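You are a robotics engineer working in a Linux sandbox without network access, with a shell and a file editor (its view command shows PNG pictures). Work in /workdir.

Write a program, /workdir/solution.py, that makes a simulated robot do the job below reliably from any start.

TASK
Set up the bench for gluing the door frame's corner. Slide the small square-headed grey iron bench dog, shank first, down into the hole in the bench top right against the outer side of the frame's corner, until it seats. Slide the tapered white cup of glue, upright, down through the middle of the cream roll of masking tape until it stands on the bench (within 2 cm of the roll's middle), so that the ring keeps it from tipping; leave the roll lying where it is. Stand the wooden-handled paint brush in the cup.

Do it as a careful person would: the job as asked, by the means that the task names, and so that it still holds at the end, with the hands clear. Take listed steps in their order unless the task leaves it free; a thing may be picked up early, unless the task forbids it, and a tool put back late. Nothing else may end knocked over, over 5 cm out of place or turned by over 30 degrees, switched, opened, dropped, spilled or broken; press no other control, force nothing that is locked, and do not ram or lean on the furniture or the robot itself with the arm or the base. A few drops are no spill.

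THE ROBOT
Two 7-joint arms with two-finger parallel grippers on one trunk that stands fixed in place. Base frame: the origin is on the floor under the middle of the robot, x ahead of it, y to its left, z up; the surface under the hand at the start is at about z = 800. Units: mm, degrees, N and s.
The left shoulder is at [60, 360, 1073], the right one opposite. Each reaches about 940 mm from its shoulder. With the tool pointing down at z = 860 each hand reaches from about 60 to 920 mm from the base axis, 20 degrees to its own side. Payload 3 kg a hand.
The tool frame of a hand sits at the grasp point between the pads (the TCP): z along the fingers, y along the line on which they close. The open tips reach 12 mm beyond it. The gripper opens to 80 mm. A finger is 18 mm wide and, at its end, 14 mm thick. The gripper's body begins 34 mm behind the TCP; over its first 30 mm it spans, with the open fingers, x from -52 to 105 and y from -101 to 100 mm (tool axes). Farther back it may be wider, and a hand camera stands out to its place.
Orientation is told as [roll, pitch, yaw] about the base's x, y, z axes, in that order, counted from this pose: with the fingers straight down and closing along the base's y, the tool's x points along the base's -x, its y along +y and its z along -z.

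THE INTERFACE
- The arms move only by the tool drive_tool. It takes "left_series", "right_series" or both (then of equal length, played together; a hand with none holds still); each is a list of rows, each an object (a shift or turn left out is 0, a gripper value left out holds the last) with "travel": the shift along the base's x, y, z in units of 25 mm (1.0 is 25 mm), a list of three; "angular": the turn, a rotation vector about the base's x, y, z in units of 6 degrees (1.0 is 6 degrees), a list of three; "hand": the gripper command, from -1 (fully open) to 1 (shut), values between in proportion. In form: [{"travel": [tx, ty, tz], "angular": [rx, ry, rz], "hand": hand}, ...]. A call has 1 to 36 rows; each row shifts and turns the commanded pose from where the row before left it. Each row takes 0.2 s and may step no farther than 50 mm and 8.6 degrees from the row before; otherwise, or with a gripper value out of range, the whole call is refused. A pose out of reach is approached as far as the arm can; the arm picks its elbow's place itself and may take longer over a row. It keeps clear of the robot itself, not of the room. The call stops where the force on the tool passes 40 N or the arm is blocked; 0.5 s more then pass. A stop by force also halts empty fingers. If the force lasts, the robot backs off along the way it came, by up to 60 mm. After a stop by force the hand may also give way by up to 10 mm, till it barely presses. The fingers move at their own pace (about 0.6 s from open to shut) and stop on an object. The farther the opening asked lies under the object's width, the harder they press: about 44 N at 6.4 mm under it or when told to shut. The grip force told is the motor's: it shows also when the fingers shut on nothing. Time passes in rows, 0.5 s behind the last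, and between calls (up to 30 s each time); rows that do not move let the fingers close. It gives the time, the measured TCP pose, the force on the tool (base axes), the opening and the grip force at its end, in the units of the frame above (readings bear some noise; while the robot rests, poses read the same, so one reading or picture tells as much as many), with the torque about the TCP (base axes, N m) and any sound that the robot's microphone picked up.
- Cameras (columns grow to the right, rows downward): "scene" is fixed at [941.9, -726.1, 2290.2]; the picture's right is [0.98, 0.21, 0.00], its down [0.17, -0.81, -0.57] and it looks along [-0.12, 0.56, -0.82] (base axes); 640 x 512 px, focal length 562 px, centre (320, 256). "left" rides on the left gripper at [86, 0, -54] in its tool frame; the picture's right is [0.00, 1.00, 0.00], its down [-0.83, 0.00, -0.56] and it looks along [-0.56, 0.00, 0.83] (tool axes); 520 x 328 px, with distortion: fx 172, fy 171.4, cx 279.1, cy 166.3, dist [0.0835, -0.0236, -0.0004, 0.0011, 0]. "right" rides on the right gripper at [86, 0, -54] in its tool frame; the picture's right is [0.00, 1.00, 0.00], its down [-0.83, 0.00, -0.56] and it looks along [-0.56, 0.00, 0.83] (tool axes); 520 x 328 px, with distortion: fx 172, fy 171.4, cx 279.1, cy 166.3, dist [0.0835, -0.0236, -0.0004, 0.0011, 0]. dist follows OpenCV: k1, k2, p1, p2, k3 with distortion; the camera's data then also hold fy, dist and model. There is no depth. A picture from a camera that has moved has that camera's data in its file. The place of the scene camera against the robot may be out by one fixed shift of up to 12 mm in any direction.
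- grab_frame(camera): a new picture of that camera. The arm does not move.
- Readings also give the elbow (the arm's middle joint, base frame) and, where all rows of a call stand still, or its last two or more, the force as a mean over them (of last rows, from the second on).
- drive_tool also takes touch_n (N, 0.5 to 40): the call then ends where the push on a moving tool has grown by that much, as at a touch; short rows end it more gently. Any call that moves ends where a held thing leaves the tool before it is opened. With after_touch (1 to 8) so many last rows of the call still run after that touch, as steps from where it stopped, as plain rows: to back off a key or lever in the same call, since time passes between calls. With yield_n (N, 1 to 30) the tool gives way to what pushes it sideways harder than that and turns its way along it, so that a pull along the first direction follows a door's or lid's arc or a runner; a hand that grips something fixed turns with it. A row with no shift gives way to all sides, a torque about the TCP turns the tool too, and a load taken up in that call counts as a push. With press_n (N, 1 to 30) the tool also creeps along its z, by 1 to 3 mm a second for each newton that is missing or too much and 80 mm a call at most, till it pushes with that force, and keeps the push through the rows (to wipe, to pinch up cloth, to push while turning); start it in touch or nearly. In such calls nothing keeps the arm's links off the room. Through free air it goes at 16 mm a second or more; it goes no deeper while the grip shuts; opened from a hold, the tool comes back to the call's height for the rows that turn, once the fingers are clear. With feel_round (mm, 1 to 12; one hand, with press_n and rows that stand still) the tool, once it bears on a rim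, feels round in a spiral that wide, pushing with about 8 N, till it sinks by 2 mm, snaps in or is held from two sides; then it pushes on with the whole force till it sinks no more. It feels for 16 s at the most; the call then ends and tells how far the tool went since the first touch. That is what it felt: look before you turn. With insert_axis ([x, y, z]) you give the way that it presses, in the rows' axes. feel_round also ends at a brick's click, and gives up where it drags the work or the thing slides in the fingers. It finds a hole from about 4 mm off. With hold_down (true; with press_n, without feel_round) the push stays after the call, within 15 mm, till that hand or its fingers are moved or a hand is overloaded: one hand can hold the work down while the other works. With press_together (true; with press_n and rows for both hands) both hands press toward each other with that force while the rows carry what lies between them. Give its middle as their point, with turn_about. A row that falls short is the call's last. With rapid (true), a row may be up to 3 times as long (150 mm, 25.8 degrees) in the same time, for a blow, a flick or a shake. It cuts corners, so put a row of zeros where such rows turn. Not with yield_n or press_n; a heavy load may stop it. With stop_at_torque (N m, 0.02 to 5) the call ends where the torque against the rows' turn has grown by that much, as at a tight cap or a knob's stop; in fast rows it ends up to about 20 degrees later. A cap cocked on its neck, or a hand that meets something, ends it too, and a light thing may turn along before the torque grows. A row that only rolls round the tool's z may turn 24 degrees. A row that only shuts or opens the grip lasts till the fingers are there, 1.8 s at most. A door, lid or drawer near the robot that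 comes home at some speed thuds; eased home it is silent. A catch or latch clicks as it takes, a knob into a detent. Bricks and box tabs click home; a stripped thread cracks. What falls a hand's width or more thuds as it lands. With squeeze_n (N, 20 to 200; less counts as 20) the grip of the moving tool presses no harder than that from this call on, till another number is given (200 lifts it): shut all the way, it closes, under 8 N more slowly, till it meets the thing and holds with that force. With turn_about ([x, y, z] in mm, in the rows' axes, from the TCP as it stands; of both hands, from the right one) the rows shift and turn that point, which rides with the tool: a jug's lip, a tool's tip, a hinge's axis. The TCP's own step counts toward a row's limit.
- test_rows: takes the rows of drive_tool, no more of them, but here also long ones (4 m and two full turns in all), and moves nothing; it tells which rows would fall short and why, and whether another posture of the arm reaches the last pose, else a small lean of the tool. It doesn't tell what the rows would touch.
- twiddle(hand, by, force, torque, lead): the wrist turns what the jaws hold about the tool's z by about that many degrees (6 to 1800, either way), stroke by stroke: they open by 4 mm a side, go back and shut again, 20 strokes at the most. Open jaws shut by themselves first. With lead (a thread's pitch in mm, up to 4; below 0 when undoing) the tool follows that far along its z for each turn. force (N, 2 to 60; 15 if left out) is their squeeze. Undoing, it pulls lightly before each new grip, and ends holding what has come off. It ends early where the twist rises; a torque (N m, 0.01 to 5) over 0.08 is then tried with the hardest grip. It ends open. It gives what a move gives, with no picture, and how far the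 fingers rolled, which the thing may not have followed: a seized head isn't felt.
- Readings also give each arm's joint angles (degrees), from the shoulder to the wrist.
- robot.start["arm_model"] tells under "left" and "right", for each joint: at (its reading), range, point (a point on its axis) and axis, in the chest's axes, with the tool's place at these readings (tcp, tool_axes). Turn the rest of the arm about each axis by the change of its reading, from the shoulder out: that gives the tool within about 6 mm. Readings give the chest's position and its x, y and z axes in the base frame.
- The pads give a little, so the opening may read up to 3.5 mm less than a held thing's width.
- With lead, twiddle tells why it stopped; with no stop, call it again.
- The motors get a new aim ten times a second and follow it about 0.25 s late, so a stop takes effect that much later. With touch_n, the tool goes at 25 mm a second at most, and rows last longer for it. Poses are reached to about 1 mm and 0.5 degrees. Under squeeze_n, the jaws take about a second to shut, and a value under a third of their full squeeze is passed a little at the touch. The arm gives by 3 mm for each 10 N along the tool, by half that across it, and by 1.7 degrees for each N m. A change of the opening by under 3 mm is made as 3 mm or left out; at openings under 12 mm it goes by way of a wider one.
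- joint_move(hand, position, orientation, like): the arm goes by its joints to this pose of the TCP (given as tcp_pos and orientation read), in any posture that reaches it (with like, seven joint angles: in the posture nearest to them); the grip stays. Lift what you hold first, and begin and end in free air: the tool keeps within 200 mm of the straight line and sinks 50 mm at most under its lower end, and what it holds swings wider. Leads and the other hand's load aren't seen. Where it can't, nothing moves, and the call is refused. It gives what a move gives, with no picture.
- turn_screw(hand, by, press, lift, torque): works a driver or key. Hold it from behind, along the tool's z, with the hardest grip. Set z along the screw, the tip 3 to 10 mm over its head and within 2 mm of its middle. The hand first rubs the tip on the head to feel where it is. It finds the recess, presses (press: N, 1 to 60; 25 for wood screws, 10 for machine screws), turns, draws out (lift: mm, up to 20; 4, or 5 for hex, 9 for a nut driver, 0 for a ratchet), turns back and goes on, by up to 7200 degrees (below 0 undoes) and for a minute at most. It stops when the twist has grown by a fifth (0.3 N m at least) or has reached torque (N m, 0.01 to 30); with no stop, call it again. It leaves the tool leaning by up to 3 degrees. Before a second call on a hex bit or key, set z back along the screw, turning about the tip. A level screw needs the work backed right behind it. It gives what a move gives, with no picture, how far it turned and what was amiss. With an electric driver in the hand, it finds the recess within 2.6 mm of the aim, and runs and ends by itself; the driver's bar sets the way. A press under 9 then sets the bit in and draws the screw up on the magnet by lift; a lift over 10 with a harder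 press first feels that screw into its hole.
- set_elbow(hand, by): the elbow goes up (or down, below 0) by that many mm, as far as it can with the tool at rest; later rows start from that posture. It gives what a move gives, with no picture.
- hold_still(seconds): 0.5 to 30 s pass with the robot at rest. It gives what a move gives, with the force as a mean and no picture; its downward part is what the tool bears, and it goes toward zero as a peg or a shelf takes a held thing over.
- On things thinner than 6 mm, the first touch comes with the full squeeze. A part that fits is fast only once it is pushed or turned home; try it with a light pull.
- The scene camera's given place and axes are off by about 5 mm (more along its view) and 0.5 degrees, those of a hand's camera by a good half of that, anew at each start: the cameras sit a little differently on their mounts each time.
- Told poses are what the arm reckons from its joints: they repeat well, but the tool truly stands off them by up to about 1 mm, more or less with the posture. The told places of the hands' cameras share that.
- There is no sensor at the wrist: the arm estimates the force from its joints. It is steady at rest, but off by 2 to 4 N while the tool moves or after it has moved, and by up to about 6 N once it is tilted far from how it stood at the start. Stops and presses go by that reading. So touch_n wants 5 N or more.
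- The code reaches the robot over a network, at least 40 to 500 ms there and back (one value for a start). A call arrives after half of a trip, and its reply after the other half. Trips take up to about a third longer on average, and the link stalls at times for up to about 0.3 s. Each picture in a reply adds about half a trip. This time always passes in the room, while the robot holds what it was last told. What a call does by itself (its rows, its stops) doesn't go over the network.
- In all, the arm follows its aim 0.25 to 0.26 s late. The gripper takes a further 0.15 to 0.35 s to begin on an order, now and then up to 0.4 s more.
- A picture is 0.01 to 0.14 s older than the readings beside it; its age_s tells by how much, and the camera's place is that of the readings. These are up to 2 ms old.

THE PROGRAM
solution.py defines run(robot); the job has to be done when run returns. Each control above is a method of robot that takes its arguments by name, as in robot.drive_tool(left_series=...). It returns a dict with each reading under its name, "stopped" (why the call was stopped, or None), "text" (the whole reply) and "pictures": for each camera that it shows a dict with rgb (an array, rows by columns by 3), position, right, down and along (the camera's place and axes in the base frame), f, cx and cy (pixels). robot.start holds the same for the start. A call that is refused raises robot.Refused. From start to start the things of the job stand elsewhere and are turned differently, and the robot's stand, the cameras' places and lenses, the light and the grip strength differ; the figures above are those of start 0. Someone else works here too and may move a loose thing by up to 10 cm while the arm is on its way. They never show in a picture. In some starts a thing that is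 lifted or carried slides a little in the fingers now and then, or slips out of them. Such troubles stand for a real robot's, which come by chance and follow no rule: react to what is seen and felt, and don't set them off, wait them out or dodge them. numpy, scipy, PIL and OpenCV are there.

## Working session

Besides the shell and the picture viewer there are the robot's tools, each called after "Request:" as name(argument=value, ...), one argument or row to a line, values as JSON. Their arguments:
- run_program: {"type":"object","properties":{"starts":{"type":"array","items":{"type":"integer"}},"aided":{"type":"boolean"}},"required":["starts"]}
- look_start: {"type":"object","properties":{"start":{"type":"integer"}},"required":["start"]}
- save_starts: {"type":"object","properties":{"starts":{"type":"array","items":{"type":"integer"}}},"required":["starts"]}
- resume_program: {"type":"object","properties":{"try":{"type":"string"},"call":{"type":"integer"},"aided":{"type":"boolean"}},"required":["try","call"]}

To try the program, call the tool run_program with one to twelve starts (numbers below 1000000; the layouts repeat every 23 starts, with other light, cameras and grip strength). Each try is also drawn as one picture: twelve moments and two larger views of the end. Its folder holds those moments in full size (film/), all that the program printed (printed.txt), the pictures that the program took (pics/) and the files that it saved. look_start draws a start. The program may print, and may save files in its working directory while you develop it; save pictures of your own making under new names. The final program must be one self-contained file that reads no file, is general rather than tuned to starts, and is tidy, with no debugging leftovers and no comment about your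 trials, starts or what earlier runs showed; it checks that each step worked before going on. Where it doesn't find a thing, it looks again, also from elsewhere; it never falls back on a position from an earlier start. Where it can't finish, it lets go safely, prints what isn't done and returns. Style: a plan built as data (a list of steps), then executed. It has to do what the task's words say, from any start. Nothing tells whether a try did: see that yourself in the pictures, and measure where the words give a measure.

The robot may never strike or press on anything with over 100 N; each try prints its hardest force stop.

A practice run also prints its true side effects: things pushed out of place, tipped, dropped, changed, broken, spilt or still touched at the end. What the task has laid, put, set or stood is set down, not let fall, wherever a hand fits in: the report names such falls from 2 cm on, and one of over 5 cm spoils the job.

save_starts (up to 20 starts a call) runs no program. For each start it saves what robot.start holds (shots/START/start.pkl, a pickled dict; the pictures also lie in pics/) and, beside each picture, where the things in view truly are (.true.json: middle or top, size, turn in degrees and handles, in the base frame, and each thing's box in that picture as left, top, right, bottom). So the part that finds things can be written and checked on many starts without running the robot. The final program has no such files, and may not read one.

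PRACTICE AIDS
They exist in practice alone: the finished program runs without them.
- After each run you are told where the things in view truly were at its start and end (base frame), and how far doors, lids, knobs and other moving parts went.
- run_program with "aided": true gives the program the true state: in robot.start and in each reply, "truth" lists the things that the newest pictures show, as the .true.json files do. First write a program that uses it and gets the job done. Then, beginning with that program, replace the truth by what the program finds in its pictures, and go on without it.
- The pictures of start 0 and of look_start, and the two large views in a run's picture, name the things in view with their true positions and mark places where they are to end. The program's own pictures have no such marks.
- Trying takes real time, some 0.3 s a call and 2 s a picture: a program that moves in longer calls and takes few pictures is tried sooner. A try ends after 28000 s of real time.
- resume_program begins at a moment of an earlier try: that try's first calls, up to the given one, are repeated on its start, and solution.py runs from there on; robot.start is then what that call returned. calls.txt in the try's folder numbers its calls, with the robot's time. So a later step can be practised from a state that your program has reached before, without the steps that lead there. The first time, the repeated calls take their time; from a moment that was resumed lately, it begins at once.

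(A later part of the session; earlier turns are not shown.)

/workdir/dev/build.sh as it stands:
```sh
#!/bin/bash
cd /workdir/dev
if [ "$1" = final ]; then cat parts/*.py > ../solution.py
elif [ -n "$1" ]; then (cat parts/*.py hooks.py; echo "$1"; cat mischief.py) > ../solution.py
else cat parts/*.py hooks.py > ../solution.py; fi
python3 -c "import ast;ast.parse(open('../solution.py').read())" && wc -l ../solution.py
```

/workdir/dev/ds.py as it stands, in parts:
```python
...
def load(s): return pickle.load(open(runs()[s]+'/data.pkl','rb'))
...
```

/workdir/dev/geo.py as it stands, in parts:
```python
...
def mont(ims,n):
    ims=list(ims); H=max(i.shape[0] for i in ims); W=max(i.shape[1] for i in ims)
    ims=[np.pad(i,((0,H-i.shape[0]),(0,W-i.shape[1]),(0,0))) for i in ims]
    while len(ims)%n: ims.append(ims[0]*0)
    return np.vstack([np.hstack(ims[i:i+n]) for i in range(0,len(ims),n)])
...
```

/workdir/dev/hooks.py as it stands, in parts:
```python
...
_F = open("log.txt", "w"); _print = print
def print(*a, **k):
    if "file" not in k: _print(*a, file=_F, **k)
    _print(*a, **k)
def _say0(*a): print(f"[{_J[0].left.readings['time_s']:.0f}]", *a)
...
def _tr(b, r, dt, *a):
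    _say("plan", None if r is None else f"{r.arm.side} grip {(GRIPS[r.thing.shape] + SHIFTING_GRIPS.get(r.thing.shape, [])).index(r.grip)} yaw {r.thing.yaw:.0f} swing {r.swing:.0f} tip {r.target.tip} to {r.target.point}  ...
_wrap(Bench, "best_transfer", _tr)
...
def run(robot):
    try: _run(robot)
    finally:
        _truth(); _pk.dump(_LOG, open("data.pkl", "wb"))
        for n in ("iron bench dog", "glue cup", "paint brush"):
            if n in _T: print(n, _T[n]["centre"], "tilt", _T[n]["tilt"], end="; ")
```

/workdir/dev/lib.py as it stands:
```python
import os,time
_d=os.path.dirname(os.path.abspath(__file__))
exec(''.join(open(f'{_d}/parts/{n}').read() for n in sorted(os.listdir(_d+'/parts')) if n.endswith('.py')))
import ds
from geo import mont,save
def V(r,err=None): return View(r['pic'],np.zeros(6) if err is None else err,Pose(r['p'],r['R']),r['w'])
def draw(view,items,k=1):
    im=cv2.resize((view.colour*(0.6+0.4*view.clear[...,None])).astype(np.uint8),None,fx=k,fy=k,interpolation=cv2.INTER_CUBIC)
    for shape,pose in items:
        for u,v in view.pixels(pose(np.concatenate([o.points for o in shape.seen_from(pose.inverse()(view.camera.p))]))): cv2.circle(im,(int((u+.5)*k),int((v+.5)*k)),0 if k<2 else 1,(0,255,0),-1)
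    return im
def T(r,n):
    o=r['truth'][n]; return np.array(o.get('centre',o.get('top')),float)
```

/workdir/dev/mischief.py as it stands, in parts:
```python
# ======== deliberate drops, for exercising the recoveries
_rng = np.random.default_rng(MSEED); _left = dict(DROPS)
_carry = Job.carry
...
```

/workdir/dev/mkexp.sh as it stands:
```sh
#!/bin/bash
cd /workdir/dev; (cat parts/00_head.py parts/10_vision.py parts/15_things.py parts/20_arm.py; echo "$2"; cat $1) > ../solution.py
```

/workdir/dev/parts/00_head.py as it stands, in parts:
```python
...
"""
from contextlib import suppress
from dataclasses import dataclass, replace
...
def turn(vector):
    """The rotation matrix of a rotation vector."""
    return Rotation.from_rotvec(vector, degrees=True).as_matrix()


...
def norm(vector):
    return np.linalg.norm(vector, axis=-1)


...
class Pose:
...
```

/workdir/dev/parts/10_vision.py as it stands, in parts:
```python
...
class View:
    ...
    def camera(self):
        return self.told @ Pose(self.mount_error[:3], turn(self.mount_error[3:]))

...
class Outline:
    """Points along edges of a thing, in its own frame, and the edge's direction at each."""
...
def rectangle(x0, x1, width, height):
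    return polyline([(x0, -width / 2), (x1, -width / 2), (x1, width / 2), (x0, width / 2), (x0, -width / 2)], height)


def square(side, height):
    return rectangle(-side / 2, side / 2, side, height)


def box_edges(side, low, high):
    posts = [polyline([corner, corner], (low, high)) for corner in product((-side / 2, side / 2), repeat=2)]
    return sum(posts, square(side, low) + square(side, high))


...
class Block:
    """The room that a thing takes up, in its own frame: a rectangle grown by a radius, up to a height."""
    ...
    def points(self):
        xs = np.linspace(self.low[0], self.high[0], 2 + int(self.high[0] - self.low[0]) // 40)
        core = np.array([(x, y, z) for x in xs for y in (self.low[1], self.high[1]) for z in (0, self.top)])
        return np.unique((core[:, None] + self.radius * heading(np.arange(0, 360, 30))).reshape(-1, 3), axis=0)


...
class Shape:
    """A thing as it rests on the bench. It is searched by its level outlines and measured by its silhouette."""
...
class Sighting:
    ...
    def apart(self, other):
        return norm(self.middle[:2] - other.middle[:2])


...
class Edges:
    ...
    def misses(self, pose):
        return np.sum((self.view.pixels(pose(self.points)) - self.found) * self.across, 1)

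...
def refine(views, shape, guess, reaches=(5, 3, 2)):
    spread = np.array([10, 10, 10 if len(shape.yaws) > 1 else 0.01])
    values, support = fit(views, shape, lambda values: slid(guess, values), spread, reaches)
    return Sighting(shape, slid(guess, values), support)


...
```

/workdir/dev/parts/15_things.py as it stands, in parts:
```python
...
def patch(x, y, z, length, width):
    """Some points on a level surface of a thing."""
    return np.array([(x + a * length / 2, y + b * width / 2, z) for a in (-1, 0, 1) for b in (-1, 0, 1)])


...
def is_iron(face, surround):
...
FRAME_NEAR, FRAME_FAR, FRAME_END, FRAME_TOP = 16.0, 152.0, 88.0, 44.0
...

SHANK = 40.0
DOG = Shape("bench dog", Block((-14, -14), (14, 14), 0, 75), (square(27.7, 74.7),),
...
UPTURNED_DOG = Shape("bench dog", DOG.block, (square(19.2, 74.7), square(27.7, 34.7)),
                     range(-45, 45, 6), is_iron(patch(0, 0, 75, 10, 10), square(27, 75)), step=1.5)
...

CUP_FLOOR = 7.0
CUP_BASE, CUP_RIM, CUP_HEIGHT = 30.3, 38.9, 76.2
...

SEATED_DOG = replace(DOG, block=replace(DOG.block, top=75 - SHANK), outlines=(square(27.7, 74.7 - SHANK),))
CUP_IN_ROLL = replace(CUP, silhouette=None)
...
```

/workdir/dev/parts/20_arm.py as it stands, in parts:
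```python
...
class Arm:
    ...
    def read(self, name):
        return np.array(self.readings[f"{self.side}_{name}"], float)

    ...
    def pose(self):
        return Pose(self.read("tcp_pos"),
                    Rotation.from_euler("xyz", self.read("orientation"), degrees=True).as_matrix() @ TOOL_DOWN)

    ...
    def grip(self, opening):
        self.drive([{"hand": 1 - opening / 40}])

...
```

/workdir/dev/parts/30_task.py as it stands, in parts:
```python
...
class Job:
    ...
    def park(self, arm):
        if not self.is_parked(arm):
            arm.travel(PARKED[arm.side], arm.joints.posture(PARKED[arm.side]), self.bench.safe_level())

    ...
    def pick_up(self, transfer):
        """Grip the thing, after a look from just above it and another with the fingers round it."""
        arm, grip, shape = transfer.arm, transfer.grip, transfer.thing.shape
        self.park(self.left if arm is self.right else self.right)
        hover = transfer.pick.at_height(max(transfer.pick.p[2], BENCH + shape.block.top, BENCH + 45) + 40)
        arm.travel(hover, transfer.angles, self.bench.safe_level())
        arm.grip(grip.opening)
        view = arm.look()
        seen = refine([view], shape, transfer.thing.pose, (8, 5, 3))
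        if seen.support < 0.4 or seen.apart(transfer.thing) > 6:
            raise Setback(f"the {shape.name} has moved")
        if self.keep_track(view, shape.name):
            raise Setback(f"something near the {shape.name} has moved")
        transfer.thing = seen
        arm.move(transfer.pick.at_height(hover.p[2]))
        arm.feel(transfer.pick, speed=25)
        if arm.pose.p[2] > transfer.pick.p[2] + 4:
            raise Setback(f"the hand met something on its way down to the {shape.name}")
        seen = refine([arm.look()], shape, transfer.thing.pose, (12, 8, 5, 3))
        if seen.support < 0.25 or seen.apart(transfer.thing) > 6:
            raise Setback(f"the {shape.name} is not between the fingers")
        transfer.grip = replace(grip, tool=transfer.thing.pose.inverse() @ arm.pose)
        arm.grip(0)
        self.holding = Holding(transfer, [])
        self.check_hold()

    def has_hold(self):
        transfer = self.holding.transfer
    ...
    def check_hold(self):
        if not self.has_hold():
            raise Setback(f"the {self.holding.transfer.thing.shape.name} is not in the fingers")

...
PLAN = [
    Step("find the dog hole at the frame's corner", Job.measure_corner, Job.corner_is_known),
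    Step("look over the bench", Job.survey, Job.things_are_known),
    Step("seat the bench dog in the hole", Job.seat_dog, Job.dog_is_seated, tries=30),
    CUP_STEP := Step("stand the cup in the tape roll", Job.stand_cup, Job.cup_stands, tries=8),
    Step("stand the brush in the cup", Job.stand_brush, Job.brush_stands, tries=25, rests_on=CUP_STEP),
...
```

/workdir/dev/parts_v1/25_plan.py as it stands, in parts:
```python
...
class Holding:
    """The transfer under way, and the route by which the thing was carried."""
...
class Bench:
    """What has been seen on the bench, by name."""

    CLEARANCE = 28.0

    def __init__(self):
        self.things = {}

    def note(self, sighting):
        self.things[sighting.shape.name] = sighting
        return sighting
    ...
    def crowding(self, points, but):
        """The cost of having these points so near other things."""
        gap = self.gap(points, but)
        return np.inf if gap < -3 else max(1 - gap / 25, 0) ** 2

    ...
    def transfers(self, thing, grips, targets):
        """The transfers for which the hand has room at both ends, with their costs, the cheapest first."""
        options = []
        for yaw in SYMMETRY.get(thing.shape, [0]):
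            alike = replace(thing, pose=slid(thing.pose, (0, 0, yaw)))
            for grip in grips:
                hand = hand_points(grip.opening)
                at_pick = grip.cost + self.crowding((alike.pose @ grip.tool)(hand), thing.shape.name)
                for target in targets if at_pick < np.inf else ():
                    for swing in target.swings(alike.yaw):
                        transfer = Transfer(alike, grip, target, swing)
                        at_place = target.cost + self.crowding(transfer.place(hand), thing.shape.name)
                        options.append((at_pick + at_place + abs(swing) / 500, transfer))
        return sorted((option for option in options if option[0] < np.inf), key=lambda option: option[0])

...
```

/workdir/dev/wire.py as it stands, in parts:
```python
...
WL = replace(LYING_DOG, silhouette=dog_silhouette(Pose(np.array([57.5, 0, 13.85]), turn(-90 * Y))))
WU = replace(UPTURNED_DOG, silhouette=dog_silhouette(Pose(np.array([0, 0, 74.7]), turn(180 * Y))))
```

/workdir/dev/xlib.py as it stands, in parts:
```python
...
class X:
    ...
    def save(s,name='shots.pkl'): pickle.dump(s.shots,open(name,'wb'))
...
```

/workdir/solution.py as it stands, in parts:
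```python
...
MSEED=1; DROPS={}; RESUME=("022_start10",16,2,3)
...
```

```bash
cd /workdir/runs; cat $(ls -d 0*_start10 | tail -1)/log.txt | cut -c1-170
```

```text
[151] confirm None #1
[160] leaning LEANING_DOG [592.2  20.1] yaw -0 sup 0.81 err [-0.8  0.1] tilt 33
[160] plan right grip 0 yaw -0 swing 0 tip -32.86773096185118 to [440.   29.8 800. ] q [22. 56. 12. 64.  7. 90. 31.] 2.3s
[179] picked w 27.9 f 29 sup 0.88 held err [1.2 1.2 0.7] tilt 33 #5
[182] STOP [495.8  25.9 891.6] stopped in row 12 (right hand): the held thing left the tool; the comm
seat the bench dog in the hole: the right hand was stopped in row 12 (right hand): the held thing left the tool; the commanded pose is now the measured one
[186] dog_is_seated False #5
[197] confirm UPTURNED_DOG [510.7 103.9] yaw 0 sup 0.67 err [-0.3 -1.1] #7
[197] plan right grip 0 yaw 90 swing 0 tip 90 to [440.  119.8 800. ] q [  21.   33.   25.  115.   79.   21. -125.] 1.4s
seat the bench dog in the hole: the bench dog is not between the fingers
[219] dog_is_seated False #9
[234] confirm UPTURNED_DOG [510.6 104.1] yaw 1 sup 0.82 err [-0.4 -0.9] #11
[234] plan right grip 0 yaw 91 swing 0 tip 90 to [440.  119.8 800. ] q [  21.   33.   25.  115.   78.   22. -124.] 1.2s
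seat the bench dog in the hole: the bench dog is not between the fingers
[255] dog_is_seated False #13
[269] confirm UPTURNED_DOG [510.9 104.1] yaw 1 sup 0.81 err [-0.1 -0.9] #15
[269] plan right grip 0 yaw 91 swing 0 tip 90 to [440.  119.8 800. ] q [  20.   33.   25.  115.   78.   22. -124.] 1.0s
seat the bench dog in the hole: the bench dog is not between the fingers
[290] dog_is_seated False #17
[305] confirm UPTURNED_DOG [510.8 104.1] yaw 1 sup 0.82 err [-0.2 -0.9] #19
[305] plan right grip 0 yaw 91 swing 0 tip 90 to [440.  119.8 800. ] q [  21.   33.   25.  115.   78.   22. -124.] 0.9s
seat the bench dog in the hole: the bench dog is not between the fingers
[326] dog_is_seated False #21
[340] confirm UPTURNED_DOG [510.6 104.2] yaw 1 sup 0.79 err [-0.4 -0.8] #23
[340] plan right grip 0 yaw 91 swing 0 tip 90 to [440.  119.8 800. ] q [  20.   33.   25.  115.   78.   22. -124.] 1.0s
seat the bench dog in the hole: the bench dog is not between the fingers
[361] dog_is_seated False #25
[375] confirm UPTURNED_DOG [510.7 104.1] yaw 1 sup 0.81 err [-0.3 -0.9] #27
[375] plan right grip 0 yaw 91 swing 0 tip 90 to [440.  119.8 800. ] q [  21.   33.   25.  115.   78.   22. -124.] 0.9s
seat the bench dog in the hole: the bench dog is not between the fingers
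[396] dog_is_seated False #29
[410] confirm UPTURNED_DOG [510.7 104.1] yaw 1 sup 0.82 err [-0.3 -0.9] #31
[410] plan right grip 0 yaw 91 swing 0 tip 90 to [440.  119.8 800. ] q [  20.   33.   25.  115.   78.   22. -124.] 1.0s
seat the bench dog in the hole: the bench dog is not between the fingers
[431] dog_is_seated False #33
[445] confirm UPTURNED_DOG [510.6 104.2] yaw 1 sup 0.82 err [-0.4 -0.8] #35
[445] plan right grip 0 yaw 91 swing 0 tip 90 to [440.  119.8 800. ] q [  21.   33.   25.  115.   78.   22. -124.] 0.8s
seat the bench dog in the hole: the bench dog is not between the fingers
[466] dog_is_seated False #37
[480] confirm UPTURNED_DOG [510.6 104.2] yaw 2 sup 0.82 err [-0.4 -0.8] #39
[480] plan right grip 0 yaw 92 swing 0 tip 90 to [440.  119.8 800. ] q [  20.   33.   25.  115.   77.   22. -124.] 1.1s
seat the bench dog in the hole: the bench dog is not between the fingers
[501] dog_is_seated False #41
[515] confirm UPTURNED_DOG [510.7 104.3] yaw 0 sup 0.80 err [-0.3 -0.7] #43
[515] plan right grip 0 yaw 90 swing 0 tip 90 to [440.  119.8 800. ] q [  21.   33.   25.  115.   79.   21. -125.] 1.0s
seat the bench dog in the hole: the bench dog is not between the fingers
[536] dog_is_seated False #45
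[550] confirm UPTURNED_DOG [510.8 104.3] yaw 1 sup 0.78 err [-0.2 -0.7] #47
[550] plan right grip 0 yaw 91 swing 0 tip 90 to [440.  119.8 800. ] q [  20.   33.   25.  115.   78.   22. -124.] 1.0s
seat the bench dog in the hole: the bench dog is not between the fingers
[571] dog_is_seated False #49
[585] confirm UPTURNED_DOG [510.6 104.3] yaw 1 sup 0.80 err [-0.4 -0.7] #51
[585] plan right grip 0 yaw 91 swing 0 tip 90 to [440.  119.8 800. ] q [  20.   33.   25.  115.   78.   22. -124.] 0.9s
seat the bench dog in the hole: the bench dog is not between the fingers
[605] dog_is_seated False #53
[619] confirm UPTURNED_DOG [510.5 104.1] yaw 1 sup 0.83 err [-0.5 -0.9] #55
[619] plan right grip 0 yaw 91 swing 0 tip 90 to [440.  119.8 800. ] q [  20.   33.   25.  115.   78.   22. -124.] 0.9s
seat the bench dog in the hole: the bench dog is not between the fingers
[640] dog_is_seated False #57
[654] confirm UPTURNED_DOG [510.6 104.2] yaw 1 sup 0.80 err [-0.4 -0.8] #59
[654] plan right grip 0 yaw 91 swing 0 tip 90 to [440.  119.8 800. ] q [  20.   33.   25.  115.   78.   22. -124.] 0.9s
seat the bench dog in the hole: the bench dog is not between the fingers
[675] dog_is_seated False #61
[689] confirm UPTURNED_DOG [510.6 104.3] yaw 1 sup 0.82 err [-0.4 -0.7] #63
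[689] plan right grip 0 yaw 91 swing 0 tip 90 to [440.  119.8 800. ] q [  21.   33.   25.  115.   78.   22. -124.] 0.8s
seat the bench dog in the hole: the bench dog is not between the fingers
[710] dog_is_seated False #65
[724] confirm UPTURNED_DOG [510.7 104. ] yaw 1 sup 0.79 err [-0.3 -1. ] #67
[724] plan right grip 0 yaw 91 swing 0 tip 90 to [440.  119.8 800. ] q [  20.   33.   25.  115.   78.   22. -124.] 0.8s
seat the bench dog in the hole: the bench dog is not between the fingers
[745] dog_is_seated False #69
[759] confirm UPTURNED_DOG [510.7 104.2] yaw 1 sup 0.81 err [-0.3 -0.8] #71
[759] plan right grip 0 yaw 91 swing 0 tip 90 to [440.  119.8 800. ] q [  21.   33.   25.  115.   78.   22. -124.] 0.9s
seat the bench dog in the hole: the bench dog is not between the fingers
[780] dog_is_seated False #73
[794] confirm UPTURNED_DOG [510.4 104.2] yaw 1 sup 0.82 err [-0.6 -0.8] #75
[794] plan right grip 0 yaw 91 swing 0 tip 90 to [440.  119.8 800. ] q [  20.   33.   25.  115.   78.   22. -124.] 0.9s
seat the bench dog in the hole: the bench dog is not between the fingers
[815] dog_is_seated False #77
[828] confirm UPTURNED_DOG [510.5 104.1] yaw 2 sup 0.83 err [-0.5 -0.9] #79
[828] plan right grip 0 yaw 92 swing 0 tip 90 to [440.  119.8 800. ] q [  20.   33.   25.  115.   77.   22. -124.] 0.8s
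seat the bench dog in the hole: the bench dog is not between the fingers
[850] dog_is_seated False #81
[863] confirm UPTURNED_DOG [510.5 104.2] yaw 2 sup 0.80 err [-0.5 -0.8] #83
[863] plan right grip 0 yaw 92 swing 0 tip 90 to [440.  119.8 800. ] q [  20.   33.   25.  115.   77.   22. -124.] 1.0s
seat the bench dog in the hole: the bench dog is not between the fingers
[884] dog_is_seated False #85
[898] confirm UPTURNED_DOG [510.6 104.2] yaw 1 sup 0.81 err [-0.4 -0.8] #87
[898] plan right grip 0 yaw 91 swing 0 tip 90 to [440.  119.8 800. ] q [  20.   33.   25.  115.   78.   22. -124.] 0.9s
seat the bench dog in the hole: the bench dog is not between the fingers
[919] dog_is_seated False #89
[933] confirm UPTURNED_DOG [510.7 104.2] yaw 1 sup 0.77 err [-0.3 -0.8] #91
[933] plan right grip 0 yaw 91 swing 0 tip 90 to [440.  119.8 800. ] q [  21.   33.   25.  115.   78.   22. -124.] 0.9s
seat the bench dog in the hole: the bench dog is not between the fingers
[954] dog_is_seated False #93
[968] confirm UPTURNED_DOG [510.5 104.2] yaw 1 sup 0.81 err [-0.5 -0.8] #95
[968] plan right grip 0 yaw 91 swing 0 tip 90 to [440.  119.8 800. ] q [  20.   33.   25.  115.   78.   22. -124.] 1.0s
[990] picked w 18.9 f 28 sup 0.53 held err [-0.6 -2.9 -0.4] tilt 180 #97
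[996] carried held err [-0.6 -0.3  4. ] tilt 90 [ 74.  62. -23.  60.  -4.  99. -35.]
[1001] lowered dz 4.0 [-3.6  0.6  0.5] held err [-0.8 -0.6  4.1] tilt 90
[1004] dog_is_seated False #97
[1016] confirm LYING_DOG [440.2 139.3] yaw 92 sup 1.00 err [-0.8 -0.7] #99
[1016] plan left grip 0 yaw 92 swing 0 tip 90 to [440.  119.8 800. ] q [ 26.  29.  18. 122. -40.  73. -17.] 0.4s
[1042] picked w 27.9 f 29 sup 1.00 held err [-0.7 -1.9 -0.1] tilt 90 #101
[1048] carried held err [-0.9  0.1  0.8] tilt 0 [ -17.    4.   41.  149.   83.   37. -139.]
[1053] lowered dz 1.5 [-0.5  1.2 -5.1] held err [-0.9  0.6  1. ] tilt 0
[1056] dog_is_seated False #101
[1074] confirm DOG [440.5 118.7] yaw 2 sup 1.00 err [-0.5 -0.3] #103
[1074] plan right grip 0 yaw 2 swing -1 tip 0.0 to [597.4 119.8 760. ] q [ 30.  32.  22. 107.  -3.  51.  50.] 0.1s
[1088] picked w 27.9 f 29 sup 1.00 held err [-0.4  1.  -0.4] tilt 0 #105
[1092] carried held err [0.2 1.4 0.3] tilt 0 [30. 46. 15. 77. -3. 68. 42.]
[1119] dog_is_seated True #107
Done: the dog is seated, the cup stands in the roll and the brush in the cup.
iron bench dog [598.0, 119.0, 797.0] tilt 0; glue cup [480.0, 347.0, 838.0] tilt 0; paint brush [513.0, 513.0, 808.0] tilt 0; 
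```

```bash
cd /workdir/dev; cat > t17.py <<'EOF'
from wire import *
import pickle
D=pickle.load(open('../runs/024_start10/data.pkl','rb')); ims=[]
for i in (8,9,13,100,101):
    r=D[i]; v=V(r,r['err']); k,p,R=r['things']['bench dog']; a=globals()[k]; b=WU if a is UPTURNED_DOG else WL
    for sh in (a,b):
        for reach in ((12,8,5,3),(5,3)):
            s=refine([v],sh,Pose(p,R),reach); print(i,k,sh is b,reach[0],f"{s.support:.2f} {norm(s.pose.p-p):.1f}",end=' | ')
    print()
    if i in (8,9): ims+=[draw(v,[],1),draw(v,[(b,Pose(p,R))],1)]
save('a.png',mont(ims,2))
EOF
python3 t17.py
```

```text
8 UPTURNED_DOG False 12 0.59 2.3 | 8 UPTURNED_DOG False 5 0.62 1.0 | 8 UPTURNED_DOG True 12 0.86 0.8 | 8 UPTURNED_DOG True 5 0.87 0.8 | 
9 UPTURNED_DOG False 12 0.30 10.4 | 9 UPTURNED_DOG False 5 0.40 8.0 | 9 UPTURNED_DOG True 12 0.87 1.3 | 9 UPTURNED_DOG True 5 0.87 1.1 | 
13 UPTURNED_DOG False 12 0.40 14.0 | 13 UPTURNED_DOG False 5 0.24 9.7 | 13 UPTURNED_DOG True 12 0.90 1.2 | 13 UPTURNED_DOG True 5 0.88 1.2 | 
100 LYING_DOG False 12 1.00 1.1 | 100 LYING_DOG False 5 1.00 1.1 | 100 LYING_DOG True 12 0.96 1.5 | 100 LYING_DOG True 5 0.95 1.5 | 
101 LYING_DOG False 12 1.00 1.1 | 101 LYING_DOG False 5 1.00 1.1 | 101 LYING_DOG True 12 0.88 1.7 | 101 LYING_DOG True 5 0.88 1.7 | 
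```

View /workdir/dev/a.png

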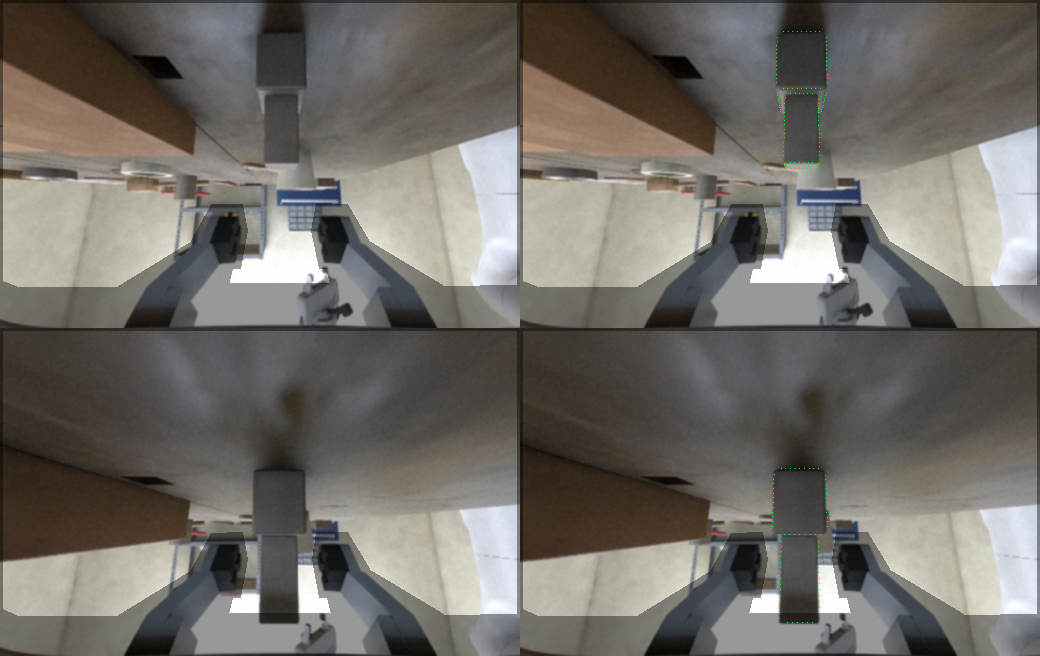

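```bash
cd /workdir/dev; python3 - <<'EOF'
p='parts/15_things.py'; s=open(p).read()
a=s.index("SHANK = 40.0"); b=s.index("CUP_FLOOR = 7.0")
s=s[:a]+'''SHANK, DOG_TOP = 40.0, 74.7
DOG_EDGES = box_edges(27.7, SHANK, DOG_TOP) + box_edges(19.2, 0, SHANK)
UPTURNED_TOPS = square(19.2, DOG_TOP), square(27.7, DOG_TOP - SHANK)


def dog_silhouette(eye):
    """Those of the dog's edges that it does not hide itself."""
    sight = eye - DOG_EDGES.points
    rays = DOG_EDGES.points + np.arange(2, 70, 3)[:, None, None] * sight / norm(sight)[:, None]
    half = np.where(rays[..., 2] > SHANK, 13.7, 9.45) * (np.abs(rays[..., 2] - DOG_TOP / 2) < 37.2)
    shown = (np.abs(rays[..., :2]).max(-1) >= half).all(0)
    return Outline(DOG_EDGES.points[shown], DOG_EDGES.along[shown])


def upturned_silhouette(eye):
    """From high up the level edges stand out; from the side it takes all of them."""
    if eye[2] > 170:
        return UPTURNED_TOPS[0] + UPTURNED_TOPS[1]
    upright = dog_silhouette(DOG_TOP * Z - eye)
    return Outline(DOG_TOP * Z - upright.points, upright.along)


def against_frame(yaw, tilt):
    """The dog's pose, in the axes of the frame's corner, when it has toppled against the frame's side."""
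    R = turn(yaw * Z) @ turn(tilt * Y)
    x, _, z = R @ DOG_EDGES.points.T
    return Pose(np.array([FRAME_NEAR - x[z - z.min() < FRAME_TOP + 1].max(), 0, -z.min()]), R)


DOG = Shape("bench dog", Block((-14, -14), (14, 14), 0, 75), (square(27.7, DOG_TOP),),
            range(-45, 45, 6), is_iron(patch(0, 0, 75, 16, 16), square(38, 75)), step=1.5)
LYING_DOG = Shape("bench dog", Block((-17.5, -14), (57.5, 14), 0, 28),
                  (rectangle(-17.5, 17.2, 27.7, 27.5), rectangle(17.5, 57.5, 19.2, 23.3)),
                  range(0, 360, 8), is_iron(patch(0, 0, 28, 20, 16), rectangle(-24, 64, 40, 28)))
UPTURNED_DOG = replace(DOG, outlines=UPTURNED_TOPS, silhouette=upturned_silhouette,
                       has_its_colours=is_iron(patch(0, 0, 75, 10, 10), square(27, 75)))
LEANING_DOG = replace(DOG, silhouette=dog_silhouette)

'''+s[b:]
s=s.replace("outlines=(square(27.7, 74.7 - SHANK),))","outlines=(square(27.7, DOG_TOP - SHANK),))")
open(p,'w').write(s)

p='parts/25_plan.py'; s=open(p).read()
s=s.replace('''    """What has been seen on the bench, by name."""
''','''    """What has been seen on the bench, by name, and how often each grip has missed since the last one held."""
''')
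s=s.replace('''        self.things = {}
''','''        self.things = {}
        self.misses = Counter()
''')
s=s.replace('''                at_pick = grip.cost + self.crowding((alike.pose @ grip.tool)(hand), thing.shape.name)
''','''                at_pick = (grip.cost + 0.4 * max(self.misses[grip] - 1, 0)
                           + self.crowding((alike.pose @ grip.tool)(hand), thing.shape.name))
''')
open(p,'w').write(s)
p='parts/00_head.py'; s=open(p).read()
s=s.replace("from contextlib","from collections import Counter\nfrom contextlib")
open(p,'w').write(s)
p='parts/30_task.py'; s=open(p).read()
s=s.replace('''transfer.grip, transfer.thing.shape
        self.park(''','''transfer.grip, transfer.thing.shape
        self.bench.misses[grip] += 1
        self.park(''')
s=s.replace('''        self.holding = Holding(transfer, [])
        self.check_hold()
''','''        self.holding = Holding(transfer, [])
        self.check_hold()
        self.bench.misses.clear()
''')
open(p,'w').write(s)
p='hooks.py'; s=open(p).read()
s=s.replace('''    if "file" not in k: _print(*a, file=_F, **k)
    _print(*a, **k)''','''    _print(*a, **{**k, "file": _F})''')
s=s.replace("tip {r.target.tip} to","tip {r.target.tip:.0f} to")
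s=s.replace('''tilt"], end="; ")''','''tilt"], end="; ")
        _F.flush()''')
open(p,'w').write(s)
p='mischief.py'; s=open(p).read()
s+='''if "CUT" in globals(): del PLAN[CUT[0]:CUT[1]]
'''
s=s.replace("_rng = np.random.default_rng(MSEED)","_rng = np.random.default_rng()")
open(p,'w').write(s)
EOF
cat > lg.sh <<'EOF'
#!/bin/bash
# usage: lg.sh RUNPREFIX [egrep pattern]
for d in /workdir/runs/$1*; do echo "== $(basename $d)"; grep -E "${2:-DROP|STOP|: |None|leaning|True|feel_round}" $d/log.txt | grep -v "the commanded pose\|: dropped" | sed 's/stopped in row/row/; s/(right hand): //; s/(left hand): //' | cut -c1-${3:-110}; done
EOF
chmod +x lg.sh; ./build.sh 'DROPS={"bench dog":4}; ROWS=(3,12); TWIST=(5,30); CUT=(3,5)'
```

```text
1529 ../solution.py
```

Request:
run_program(
  starts=[47,48,49,50,51,56],
  aided=true,
)

```text
start 47: the program ran to its end; ended at 451 s after 272 calls; force stops 0; side effects: none; picture: runs/025_start47/film.png
truly, at the start (base frame, mm): iron bench dog middle [536.0, -276.0, 837.0], turned -17.0 degrees; dog hole top [598.0, -180.0, 760.0], turned -90.0 degrees; glue cup middle [589.0, 156.0, 838.0], turned 80.0 degrees; bench end top [1080.0, 450.0, 800.0], turned -90.0 degrees; paint brush middle [373.0, -4.0, 808.0], turned 135.0 degrees
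truly, at the end (base frame, mm): iron bench dog middle [597.0, -180.0, 797.0], turned 89.0 degrees; dog hole top [598.0, -180.0, 760.0], turned -90.0 degrees; glue cup middle [589.0, 156.0, 838.0], turned 80.0 degrees; bench end top [1080.0, 450.0, 800.0], turned -90.0 degrees; paint brush middle [373.0, -4.0, 808.0], turned 135.0 degrees; packing block middle [450.0, 600.0, 820.0], turned -90.0 degrees; packing block middle [300.0, 600.0, 820.0], turned -90.0 degrees; tape measure middle [537.0, -540.0, 833.0], turned -90.0 degrees

start 48: the program ran to its end; ended at 510 s after 321 calls; force stops 0; side effects: none; picture: runs/025_start48/film.png
truly, at the start (base frame, mm): iron bench dog middle [502.0, -207.0, 837.0], turned -65.0 degrees; dog hole top [598.0, -80.0, 760.0], turned -90.0 degrees; glue cup middle [496.0, 149.0, 838.0], turned -40.0 degrees; bench end top [1080.0, 550.0, 800.0], turned -90.0 degrees; paint brush middle [544.0, 465.0, 808.0], turned 34.0 degrees; masking tape middle [690.0, 305.0, 812.0], turned -90.0 degrees
truly, at the end (base frame, mm): iron bench dog middle [598.0, -80.0, 797.0], turned 90.0 degrees; dog hole top [598.0, -80.0, 760.0], turned -90.0 degrees; glue cup middle [496.0, 149.0, 838.0], turned -40.0 degrees; bench end top [1080.0, 550.0, 800.0], turned -90.0 degrees; paint brush middle [544.0, 465.0, 808.0], turned 34.0 degrees; packing block middle [450.0, 700.0, 820.0], turned -90.0 degrees; packing block middle [300.0, 700.0, 820.0], turned -90.0 degrees; tape measure middle [537.0, -440.0, 833.0], turned -90.0 degrees

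start 49: the program ran to its end; ended at 566 s after 368 calls; force stops 0; side effects: none; picture: runs/025_start49/film.png
truly, at the start (base frame, mm): iron bench dog middle [462.0, -401.0, 837.0], turned 8.0 degrees; dog hole top [598.0, -80.0, 760.0], turned -90.0 degrees; glue cup middle [403.0, 257.0, 838.0], turned -177.0 degrees; bench end top [1080.0, 550.0, 800.0], turned -90.0 degrees; paint brush middle [272.0, 397.0, 808.0], turned 107.0 degrees
truly, at the end (base frame, mm): iron bench dog middle [598.0, -80.0, 797.0], turned 90.0 degrees; dog hole top [598.0, -80.0, 760.0], turned -90.0 degrees; glue cup middle [403.0, 257.0, 838.0], turned -177.0 degrees; bench end top [1080.0, 550.0, 800.0], turned -90.0 degrees; paint brush middle [272.0, 397.0, 808.0], turned 107.0 degrees; packing block middle [450.0, 700.0, 820.0], turned -90.0 degrees; packing block middle [300.0, 700.0, 820.0], turned -90.0 degrees; tape measure middle [537.0, -440.0, 833.0], turned -90.0 degrees

start 50: the program ran to its end; ended at 461 s after 259 calls; force stops 0; side effects: none; picture: runs/025_start50/film.png
truly, at the start (base frame, mm): iron bench dog middle [581.0, -384.0, 837.0], turned 48.0 degrees; dog hole top [598.0, -130.0, 760.0], turned -90.0 degrees; glue cup middle [503.0, -155.0, 838.0], turned -85.0 degrees; bench end top [1080.0, 500.0, 800.0], turned -90.0 degrees; paint brush middle [311.0, 230.0, 808.0], turned -151.0 degrees; masking tape middle [661.0, 336.0, 812.0], turned -90.0 degrees; tape measure middle [537.0, -490.0, 833.0], turned -90.0 degrees
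truly, at the end (base frame, mm): iron bench dog middle [575.0, -336.0, 814.0], turned 104.0 degrees; dog hole top [598.0, -130.0, 760.0], turned -90.0 degrees; glue cup middle [503.0, -155.0, 838.0], turned -85.0 degrees; bench end top [1080.0, 500.0, 800.0], turned -90.0 degrees; paint brush middle [311.0, 230.0, 808.0], turned -151.0 degrees; packing block middle [450.0, 650.0, 820.0], turned -90.0 degrees; packing block middle [300.0, 650.0, 820.0], turned -90.0 degrees; tape measure middle [537.0, -490.0, 833.0], turned -90.0 degrees

start 51: the program ran to its end; ended at 695 s after 429 calls; force stops 0; side effects: none; picture: runs/025_start51/film.png
truly, at the start (base frame, mm): iron bench dog middle [462.0, -296.0, 837.0], turned -126.0 degrees; dog hole top [598.0, -130.0, 760.0], turned -90.0 degrees; glue cup middle [450.0, -89.0, 838.0], turned -15.0 degrees; bench end top [1080.0, 500.0, 800.0], turned -90.0 degrees; paint brush middle [462.0, 348.0, 808.0], turned 137.0 degrees; masking tape middle [662.0, 223.0, 812.0], turned -90.0 degrees; tape measure middle [537.0, -490.0, 833.0], turned -90.0 degrees
truly, at the end (base frame, mm): iron bench dog middle [598.0, -130.0, 797.0], turned 180.0 degrees; dog hole top [598.0, -130.0, 760.0], turned -90.0 degrees; glue cup middle [450.0, -89.0, 838.0], turned -15.0 degrees; bench end top [1080.0, 500.0, 800.0], turned -90.0 degrees; paint brush middle [462.0, 348.0, 808.0], turned 137.0 degrees; packing block middle [450.0, 650.0, 820.0], turned -90.0 degrees; packing block middle [300.0, 650.0, 820.0], turned -90.0 degrees; tape measure middle [537.0, -490.0, 833.0], turned -90.0 degrees

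start 56: the program ran to its end; ended at 488 s after 315 calls; force stops 0; side effects: none; picture: runs/025_start56/film.png
truly, at the start (base frame, mm): iron bench dog middle [580.0, 14.0, 837.0], turned 87.0 degrees; dog hole top [598.0, 120.0, 760.0], turned -90.0 degrees; glue cup middle [480.0, 347.0, 838.0], turned 102.0 degrees; bench end top [1080.0, 750.0, 800.0], turned -90.0 degrees; paint brush middle [513.0, 513.0, 808.0], turned 145.0 degrees; tape measure middle [537.0, -240.0, 833.0], turned -90.0 degrees
truly, at the end (base frame, mm): iron bench dog middle [597.0, 121.0, 797.0], turned -90.0 degrees; dog hole top [598.0, 120.0, 760.0], turned -90.0 degrees; glue cup middle [480.0, 347.0, 838.0], turned 102.0 degrees; bench end top [1080.0, 750.0, 800.0], turned -90.0 degrees; paint brush middle [513.0, 513.0, 808.0], turned 145.0 degrees; packing block middle [450.0, 900.0, 820.0], turned -90.0 degrees; packing block middle [300.0, 900.0, 820.0], turned -90.0 degrees
```

```bash
cd /workdir/dev; ./lg.sh 025
```

```text
== 025_start47
[134] DROP bench dog row 8 [468.0, -209.0, 814.0] tilt 90 yaw 50.0
[236] DROP bench dog row 7 [497.0, -208.0, 837.0] tilt 0 yaw 79.0
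[265] DROP bench dog row 8 [589.0, -149.0, 814.0] tilt 90 yaw 79.0
[290] plan None 0.0s
[397] DROP bench dog row 4 [481.0, -266.0, 837.0] tilt 0 yaw 88.0
[446] dog_is_seated True #49
Done: the dog is seated, the cup stands in the roll and the brush in the cup.
== 025_start48
[122] DROP bench dog row 3 [564.0, -138.0, 814.0] tilt 90 yaw -61.0
[133] plan None 0.0s
seat the bench dog in the hole: the bench dog is not between the fingers
[177] plan None 0.0s
[241] DROP bench dog row 5 [423.0, -199.0, 814.0] tilt 90 yaw 5.0
[316] DROP bench dog row 10 [518.0, -97.0, 814.0] tilt 90 yaw 81.0
[398] DROP bench dog row 6 [519.0, -45.0, 814.0] tilt 90 yaw 97.0
[491] feel_round [598.8 -80.3 826.1]
[506] dog_is_seated True #58
Done: the dog is seated, the cup stands in the roll and the brush in the cup.
== 025_start49
[170] DROP bench dog row 5 [445.0, -269.0, 814.0] tilt 90 yaw -8.0
[237] DROP bench dog row 7 [440.0, -164.0, 814.0] tilt 90 yaw -58.0
[311] DROP bench dog row 7 [561.0, -158.0, 814.0] tilt 90 yaw -94.0
[322] plan None 0.0s
[422] DROP bench dog row 10 [561.0, -122.0, 814.0] tilt 90 yaw 27.0
[442] plan None 0.0s
[562] dog_is_seated True #66
Done: the dog is seated, the cup stands in the roll and the brush in the cup.
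== 025_start50
[136] DROP bench dog row 8 [575.0, -336.0, 814.0] tilt 90 yaw 104.0
[153] plan None 0.0s
[153] plan None 0.5s
seat the bench dog in the hole: no hand can get at the bench dog
[164] plan None 0.0s
[164] plan None 0.3s
seat the bench dog in the hole: no hand can get at the bench dog
[175] plan None 0.0s
[175] plan None 0.3s
seat the bench dog in the hole: no hand can get at the bench dog
[186] plan None 0.0s
[186] plan None 0.3s
seat the bench dog in the hole: no hand can get at the bench dog
[197] plan None 0.0s
[197] plan None 0.3s
seat the bench dog in the hole: no hand can get at the bench dog
[208] plan None 0.0s
[208] plan None 0.3s
seat the bench dog in the hole: no hand can get at the bench dog
[219] plan None 0.0s
[219] plan None 0.4s
seat the bench dog in the hole: no hand can get at the bench dog
[230] plan None 0.0s
[230] plan None 0.3s
seat the bench dog in the hole: no hand can get at the bench dog
[241] plan None 0.0s
[241] plan None 0.3s
seat the bench dog in the hole: no hand can get at the bench dog
[252] plan None 0.0s
[252] plan None 0.3s
seat the bench dog in the hole: no hand can get at the bench dog
[262] plan None 0.0s
[262] plan None 0.3s
seat the bench dog in the hole: no hand can get at the bench dog
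[273] plan None 0.0s
[273] plan None 0.3s
seat the bench dog in the hole: no hand can get at the bench dog
[284] plan None 0.0s
[284] plan None 0.3s
seat the bench dog in the hole: no hand can get at the bench dog
[294] plan None 0.0s
[294] plan None 0.3s
seat the bench dog in the hole: no hand can get at the bench dog
[305] plan None 0.0s
[305] plan None 0.3s
seat the bench dog in the hole: no hand can get at the bench dog
[316] plan None 0.0s
[316] plan None 0.3s
seat the bench dog in the hole: no hand can get at the bench dog
[326] plan None 0.0s
[326] plan None 0.3s
seat the bench dog in the hole: no hand can get at the bench dog
[337] plan None 0.0s
[337] plan None 0.3s
seat the bench dog in the hole: no hand can get at the bench dog
[348] plan None 0.0s
[348] plan None 0.3s
seat the bench dog in the hole: no hand can get at the bench dog
[358] plan None 0.0s
[358] plan None 0.3s
seat the bench dog in the hole: no hand can get at the bench dog
[369] plan None 0.0s
[369] plan None 0.3s
seat the bench dog in the hole: no hand can get at the bench dog
[380] plan None 0.0s
[380] plan None 0.3s
seat the bench dog in the hole: no hand can get at the bench dog
[390] plan None 0.0s
[390] plan None 0.3s
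seat the bench dog in the hole: no hand can get at the bench dog
[401] plan None 0.0s
[401] plan None 0.3s
seat the bench dog in the hole: no hand can get at the bench dog
[411] plan None 0.0s
[411] plan None 0.3s
seat the bench dog in the hole: no hand can get at the bench dog
[422] plan None 0.0s
[422] plan None 0.3s
seat the bench dog in the hole: no hand can get at the bench dog
[433] plan None 0.0s
[433] plan None 0.4s
seat the bench dog in the hole: no hand can get at the bench dog
[444] plan None 0.0s
[444] plan None 0.3s
seat the bench dog in the hole: no hand can get at the bench dog
[454] plan None 0.0s
[454] plan None 0.3s
seat the bench dog in the hole: no hand can get at the bench dog
Not done: seat the bench dog in the hole.
== 025_start51
[130] DROP bench dog row 9 [406.0, -229.0, 814.0] tilt 90 yaw -23.0
[142] confirm None #17
[164] confirm None #21
[182] plan None 0.0s
[278] STOP [ 519.7 -205.6  894.3] row 11 the held thing left the tool; the comm
[279] DROP bench dog row 11 [502.0, -245.0, 837.0] tilt 0 yaw 2.0
[307] DROP bench dog row 5 [534.0, -167.0, 814.0] tilt 90 yaw 30.0
[318] plan None 0.0s
[338] STOP [ 508.7 -185.7  847.9] row 5 the held thing left the tool; the comma
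[354] plan None 0.0s
seat the bench dog in the hole: the bench dog met something on its way down
[502] DROP bench dog row 9 [500.0, -210.0, 814.0] tilt 90 yaw -26.0
[531] STOP [ 480.4 -205.8  875.3] row 5 the held thing left the tool; the comma
seat the bench dog in the hole: the bench dog met something on its way down
[584] STOP [ 465.4 -295.1  887.3] row 13 the held thing left the tool; the comma
[690] dog_is_seated True #77
Done: the dog is seated, the cup stands in the roll and the brush in the cup.
== 025_start56
[127] DROP bench dog row 3 [580.0, 39.0, 832.0] tilt 49 yaw 90.0
[139] confirm None #17
[147] leaning LEANING_DOG [579.9  39.5] yaw -0 sup 0.76 err [-0.1  0.5] tilt 47
[198] DROP bench dog row 10 [577.0, 90.0, 831.0] tilt 50 yaw 90.0
[219] confirm None #29
[227] leaning LEANING_DOG [577.6  90. ] yaw -0 sup 0.74 err [0.6 0. ] tilt 49
[278] DROP bench dog row 4 [483.0, 11.0, 814.0] tilt 90 yaw -132.0
[317] DROP bench dog row 4 [443.0, -12.0, 814.0] tilt 90 yaw -66.0
seat the bench dog in the hole: the bench dog is not between the fingers
seat the bench dog in the hole: the bench dog is not between the fingers
[482] dog_is_seated True #60
Done: the dog is seated, the cup stands in the roll and the brush in the cup.
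```

```bash
cd /workdir/dev; grep -B3 -A1 "not between\|met something" ../runs/025_start{48,51,56}/log.txt | cut -d/ -f3- | cut -c5-175; cat > t18.py <<'EOF'
from wire import *
import pickle,glob
ims=[]
for d in sorted(glob.glob('../runs/025_*')):
    D=pickle.load(open(d+'/data.pkl','rb'))
    for i,r in enumerate(D):
        if 'pick_up' in r['tag'] and r['things']['bench dog'][0]=='LYING_DOG':
            v=V(r,r['err']); k,p,R=r['things']['bench dog']; out=[]
            for sh in (LYING_DOG,WL):
                s=refine([v],sh,Pose(p,R),(12,8,5,3)); out.append((s.support,s.apart(Sighting(sh,Pose(p,R)))))
            if any(a<0.45 or b>4 for a,b in out):
                print(d[-2:],i,np.round(out,2).tolist(),v.camera.p[2].round()); ims.append(draw(v,[(WL,Pose(p,R))]))
save('a.png',mont(ims[:6],3))
EOF
python3 t18.py
```

```text
start48/log.txt-[133] confirm LYING_DOG [ 565.1 -137.7] yaw -151 sup 1.00 err [1.1 0.3] #17
start48/log.txt-[133] plan None 0.0s
start48/log.txt-[133] plan right grip 2 yaw -151 swing 0 tip 0 to [ 440.  -124.8  800. ] q [  11.   27.   12.  123.  -11.   31. -177.] 0.1s
start48/log.txt:seat the bench dog in the hole: the bench dog is not between the fingers
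start48/log.txt-[169] dog_is_seated False #21

start51/log.txt-[395] plan right grip 0 yaw -65 swing 0 tip 90 to [ 440. -309.  800.] q [ 11.  12.   9. 152. -80.  48. -23.] 0.2s
start51/log.txt-[411] picked w 27.7 f 37 sup 1.00 held err [ 0.7  1.1 -0. ] tilt 90 #50
start51/log.txt-[417] carried held err [-1.6  3.7 28.8] tilt 1 [  22.    8.  -30.  142.   44.   68. -154.]
start51/log.txt:seat the bench dog in the hole: the bench dog met something on its way down
start51/log.txt-[433] dog_is_seated False #50

start51/log.txt-[549] plan left grip 0 yaw 5 swing 30 tip 90 to [ 440. -309.  800.] q [ 52.  56.  15.  77. -75.  54. -65.] 0.4s
start51/log.txt-[571] picked w 27.7 f 37 sup 1.00 held err [ 0.5 -0.5 -0.1] tilt 90 #67
start51/log.txt-[577] carried held err [-7.7 -5.6 27.3] tilt 15 [ 17.  80.  67.  63. -23.  66. -87.]
start51/log.txt:seat the bench dog in the hole: the bench dog met something on its way down
start51/log.txt-[584] STOP [ 465.4 -295.1  887.3] stopped in row 13 (left hand): the held thing left the tool; the comma

start56/log.txt-[321] dog_is_seated False #42
start56/log.txt-[333] confirm LYING_DOG [444.  -11.7] yaw 107 sup 1.00 err [1.  0.3] #44
start56/log.txt-[333] plan right grip 1 yaw 107 swing 0 tip 90 to [440.  -14.8 800. ] q [ 15.  22.  23. 138.  19.  18. -89.] 1.1s
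start56/log.txt:seat the bench dog in the hole: the bench dog is not between the fingers
start56/log.txt-[351] dog_is_seated False #46
start56/log.txt-[363] confirm LYING_DOG [444.1 -11.6] yaw 107 sup 1.00 err [1.1 0.4] #48
start56/log.txt-[363] plan right grip 1 yaw 107 swing 0 tip 90 to [440.  -14.8 800. ] q [ 15.  22.  23. 138.  19.  18. -89.] 0.7s
start56/log.txt:seat the bench dog in the hole: the bench dog is not between the fingers
start56/log.txt-[381] dog_is_seated False #50
47 35 [[0.28, 1.1], [0.19, 1.02]] 879.0
49 42 [[0.53, 0.84], [0.44, 1.26]] 874.0
51 62 [[0.45, 6.24], [0.75, 2.68]] 852.0
56 42 [[0.3, 0.79], [0.55, 4.47]] 846.0
56 46 [[0.52, 7.66], [0.67, 4.05]] 845.0
56 50 [[0.51, 6.66], [0.66, 4.03]] 846.0
```

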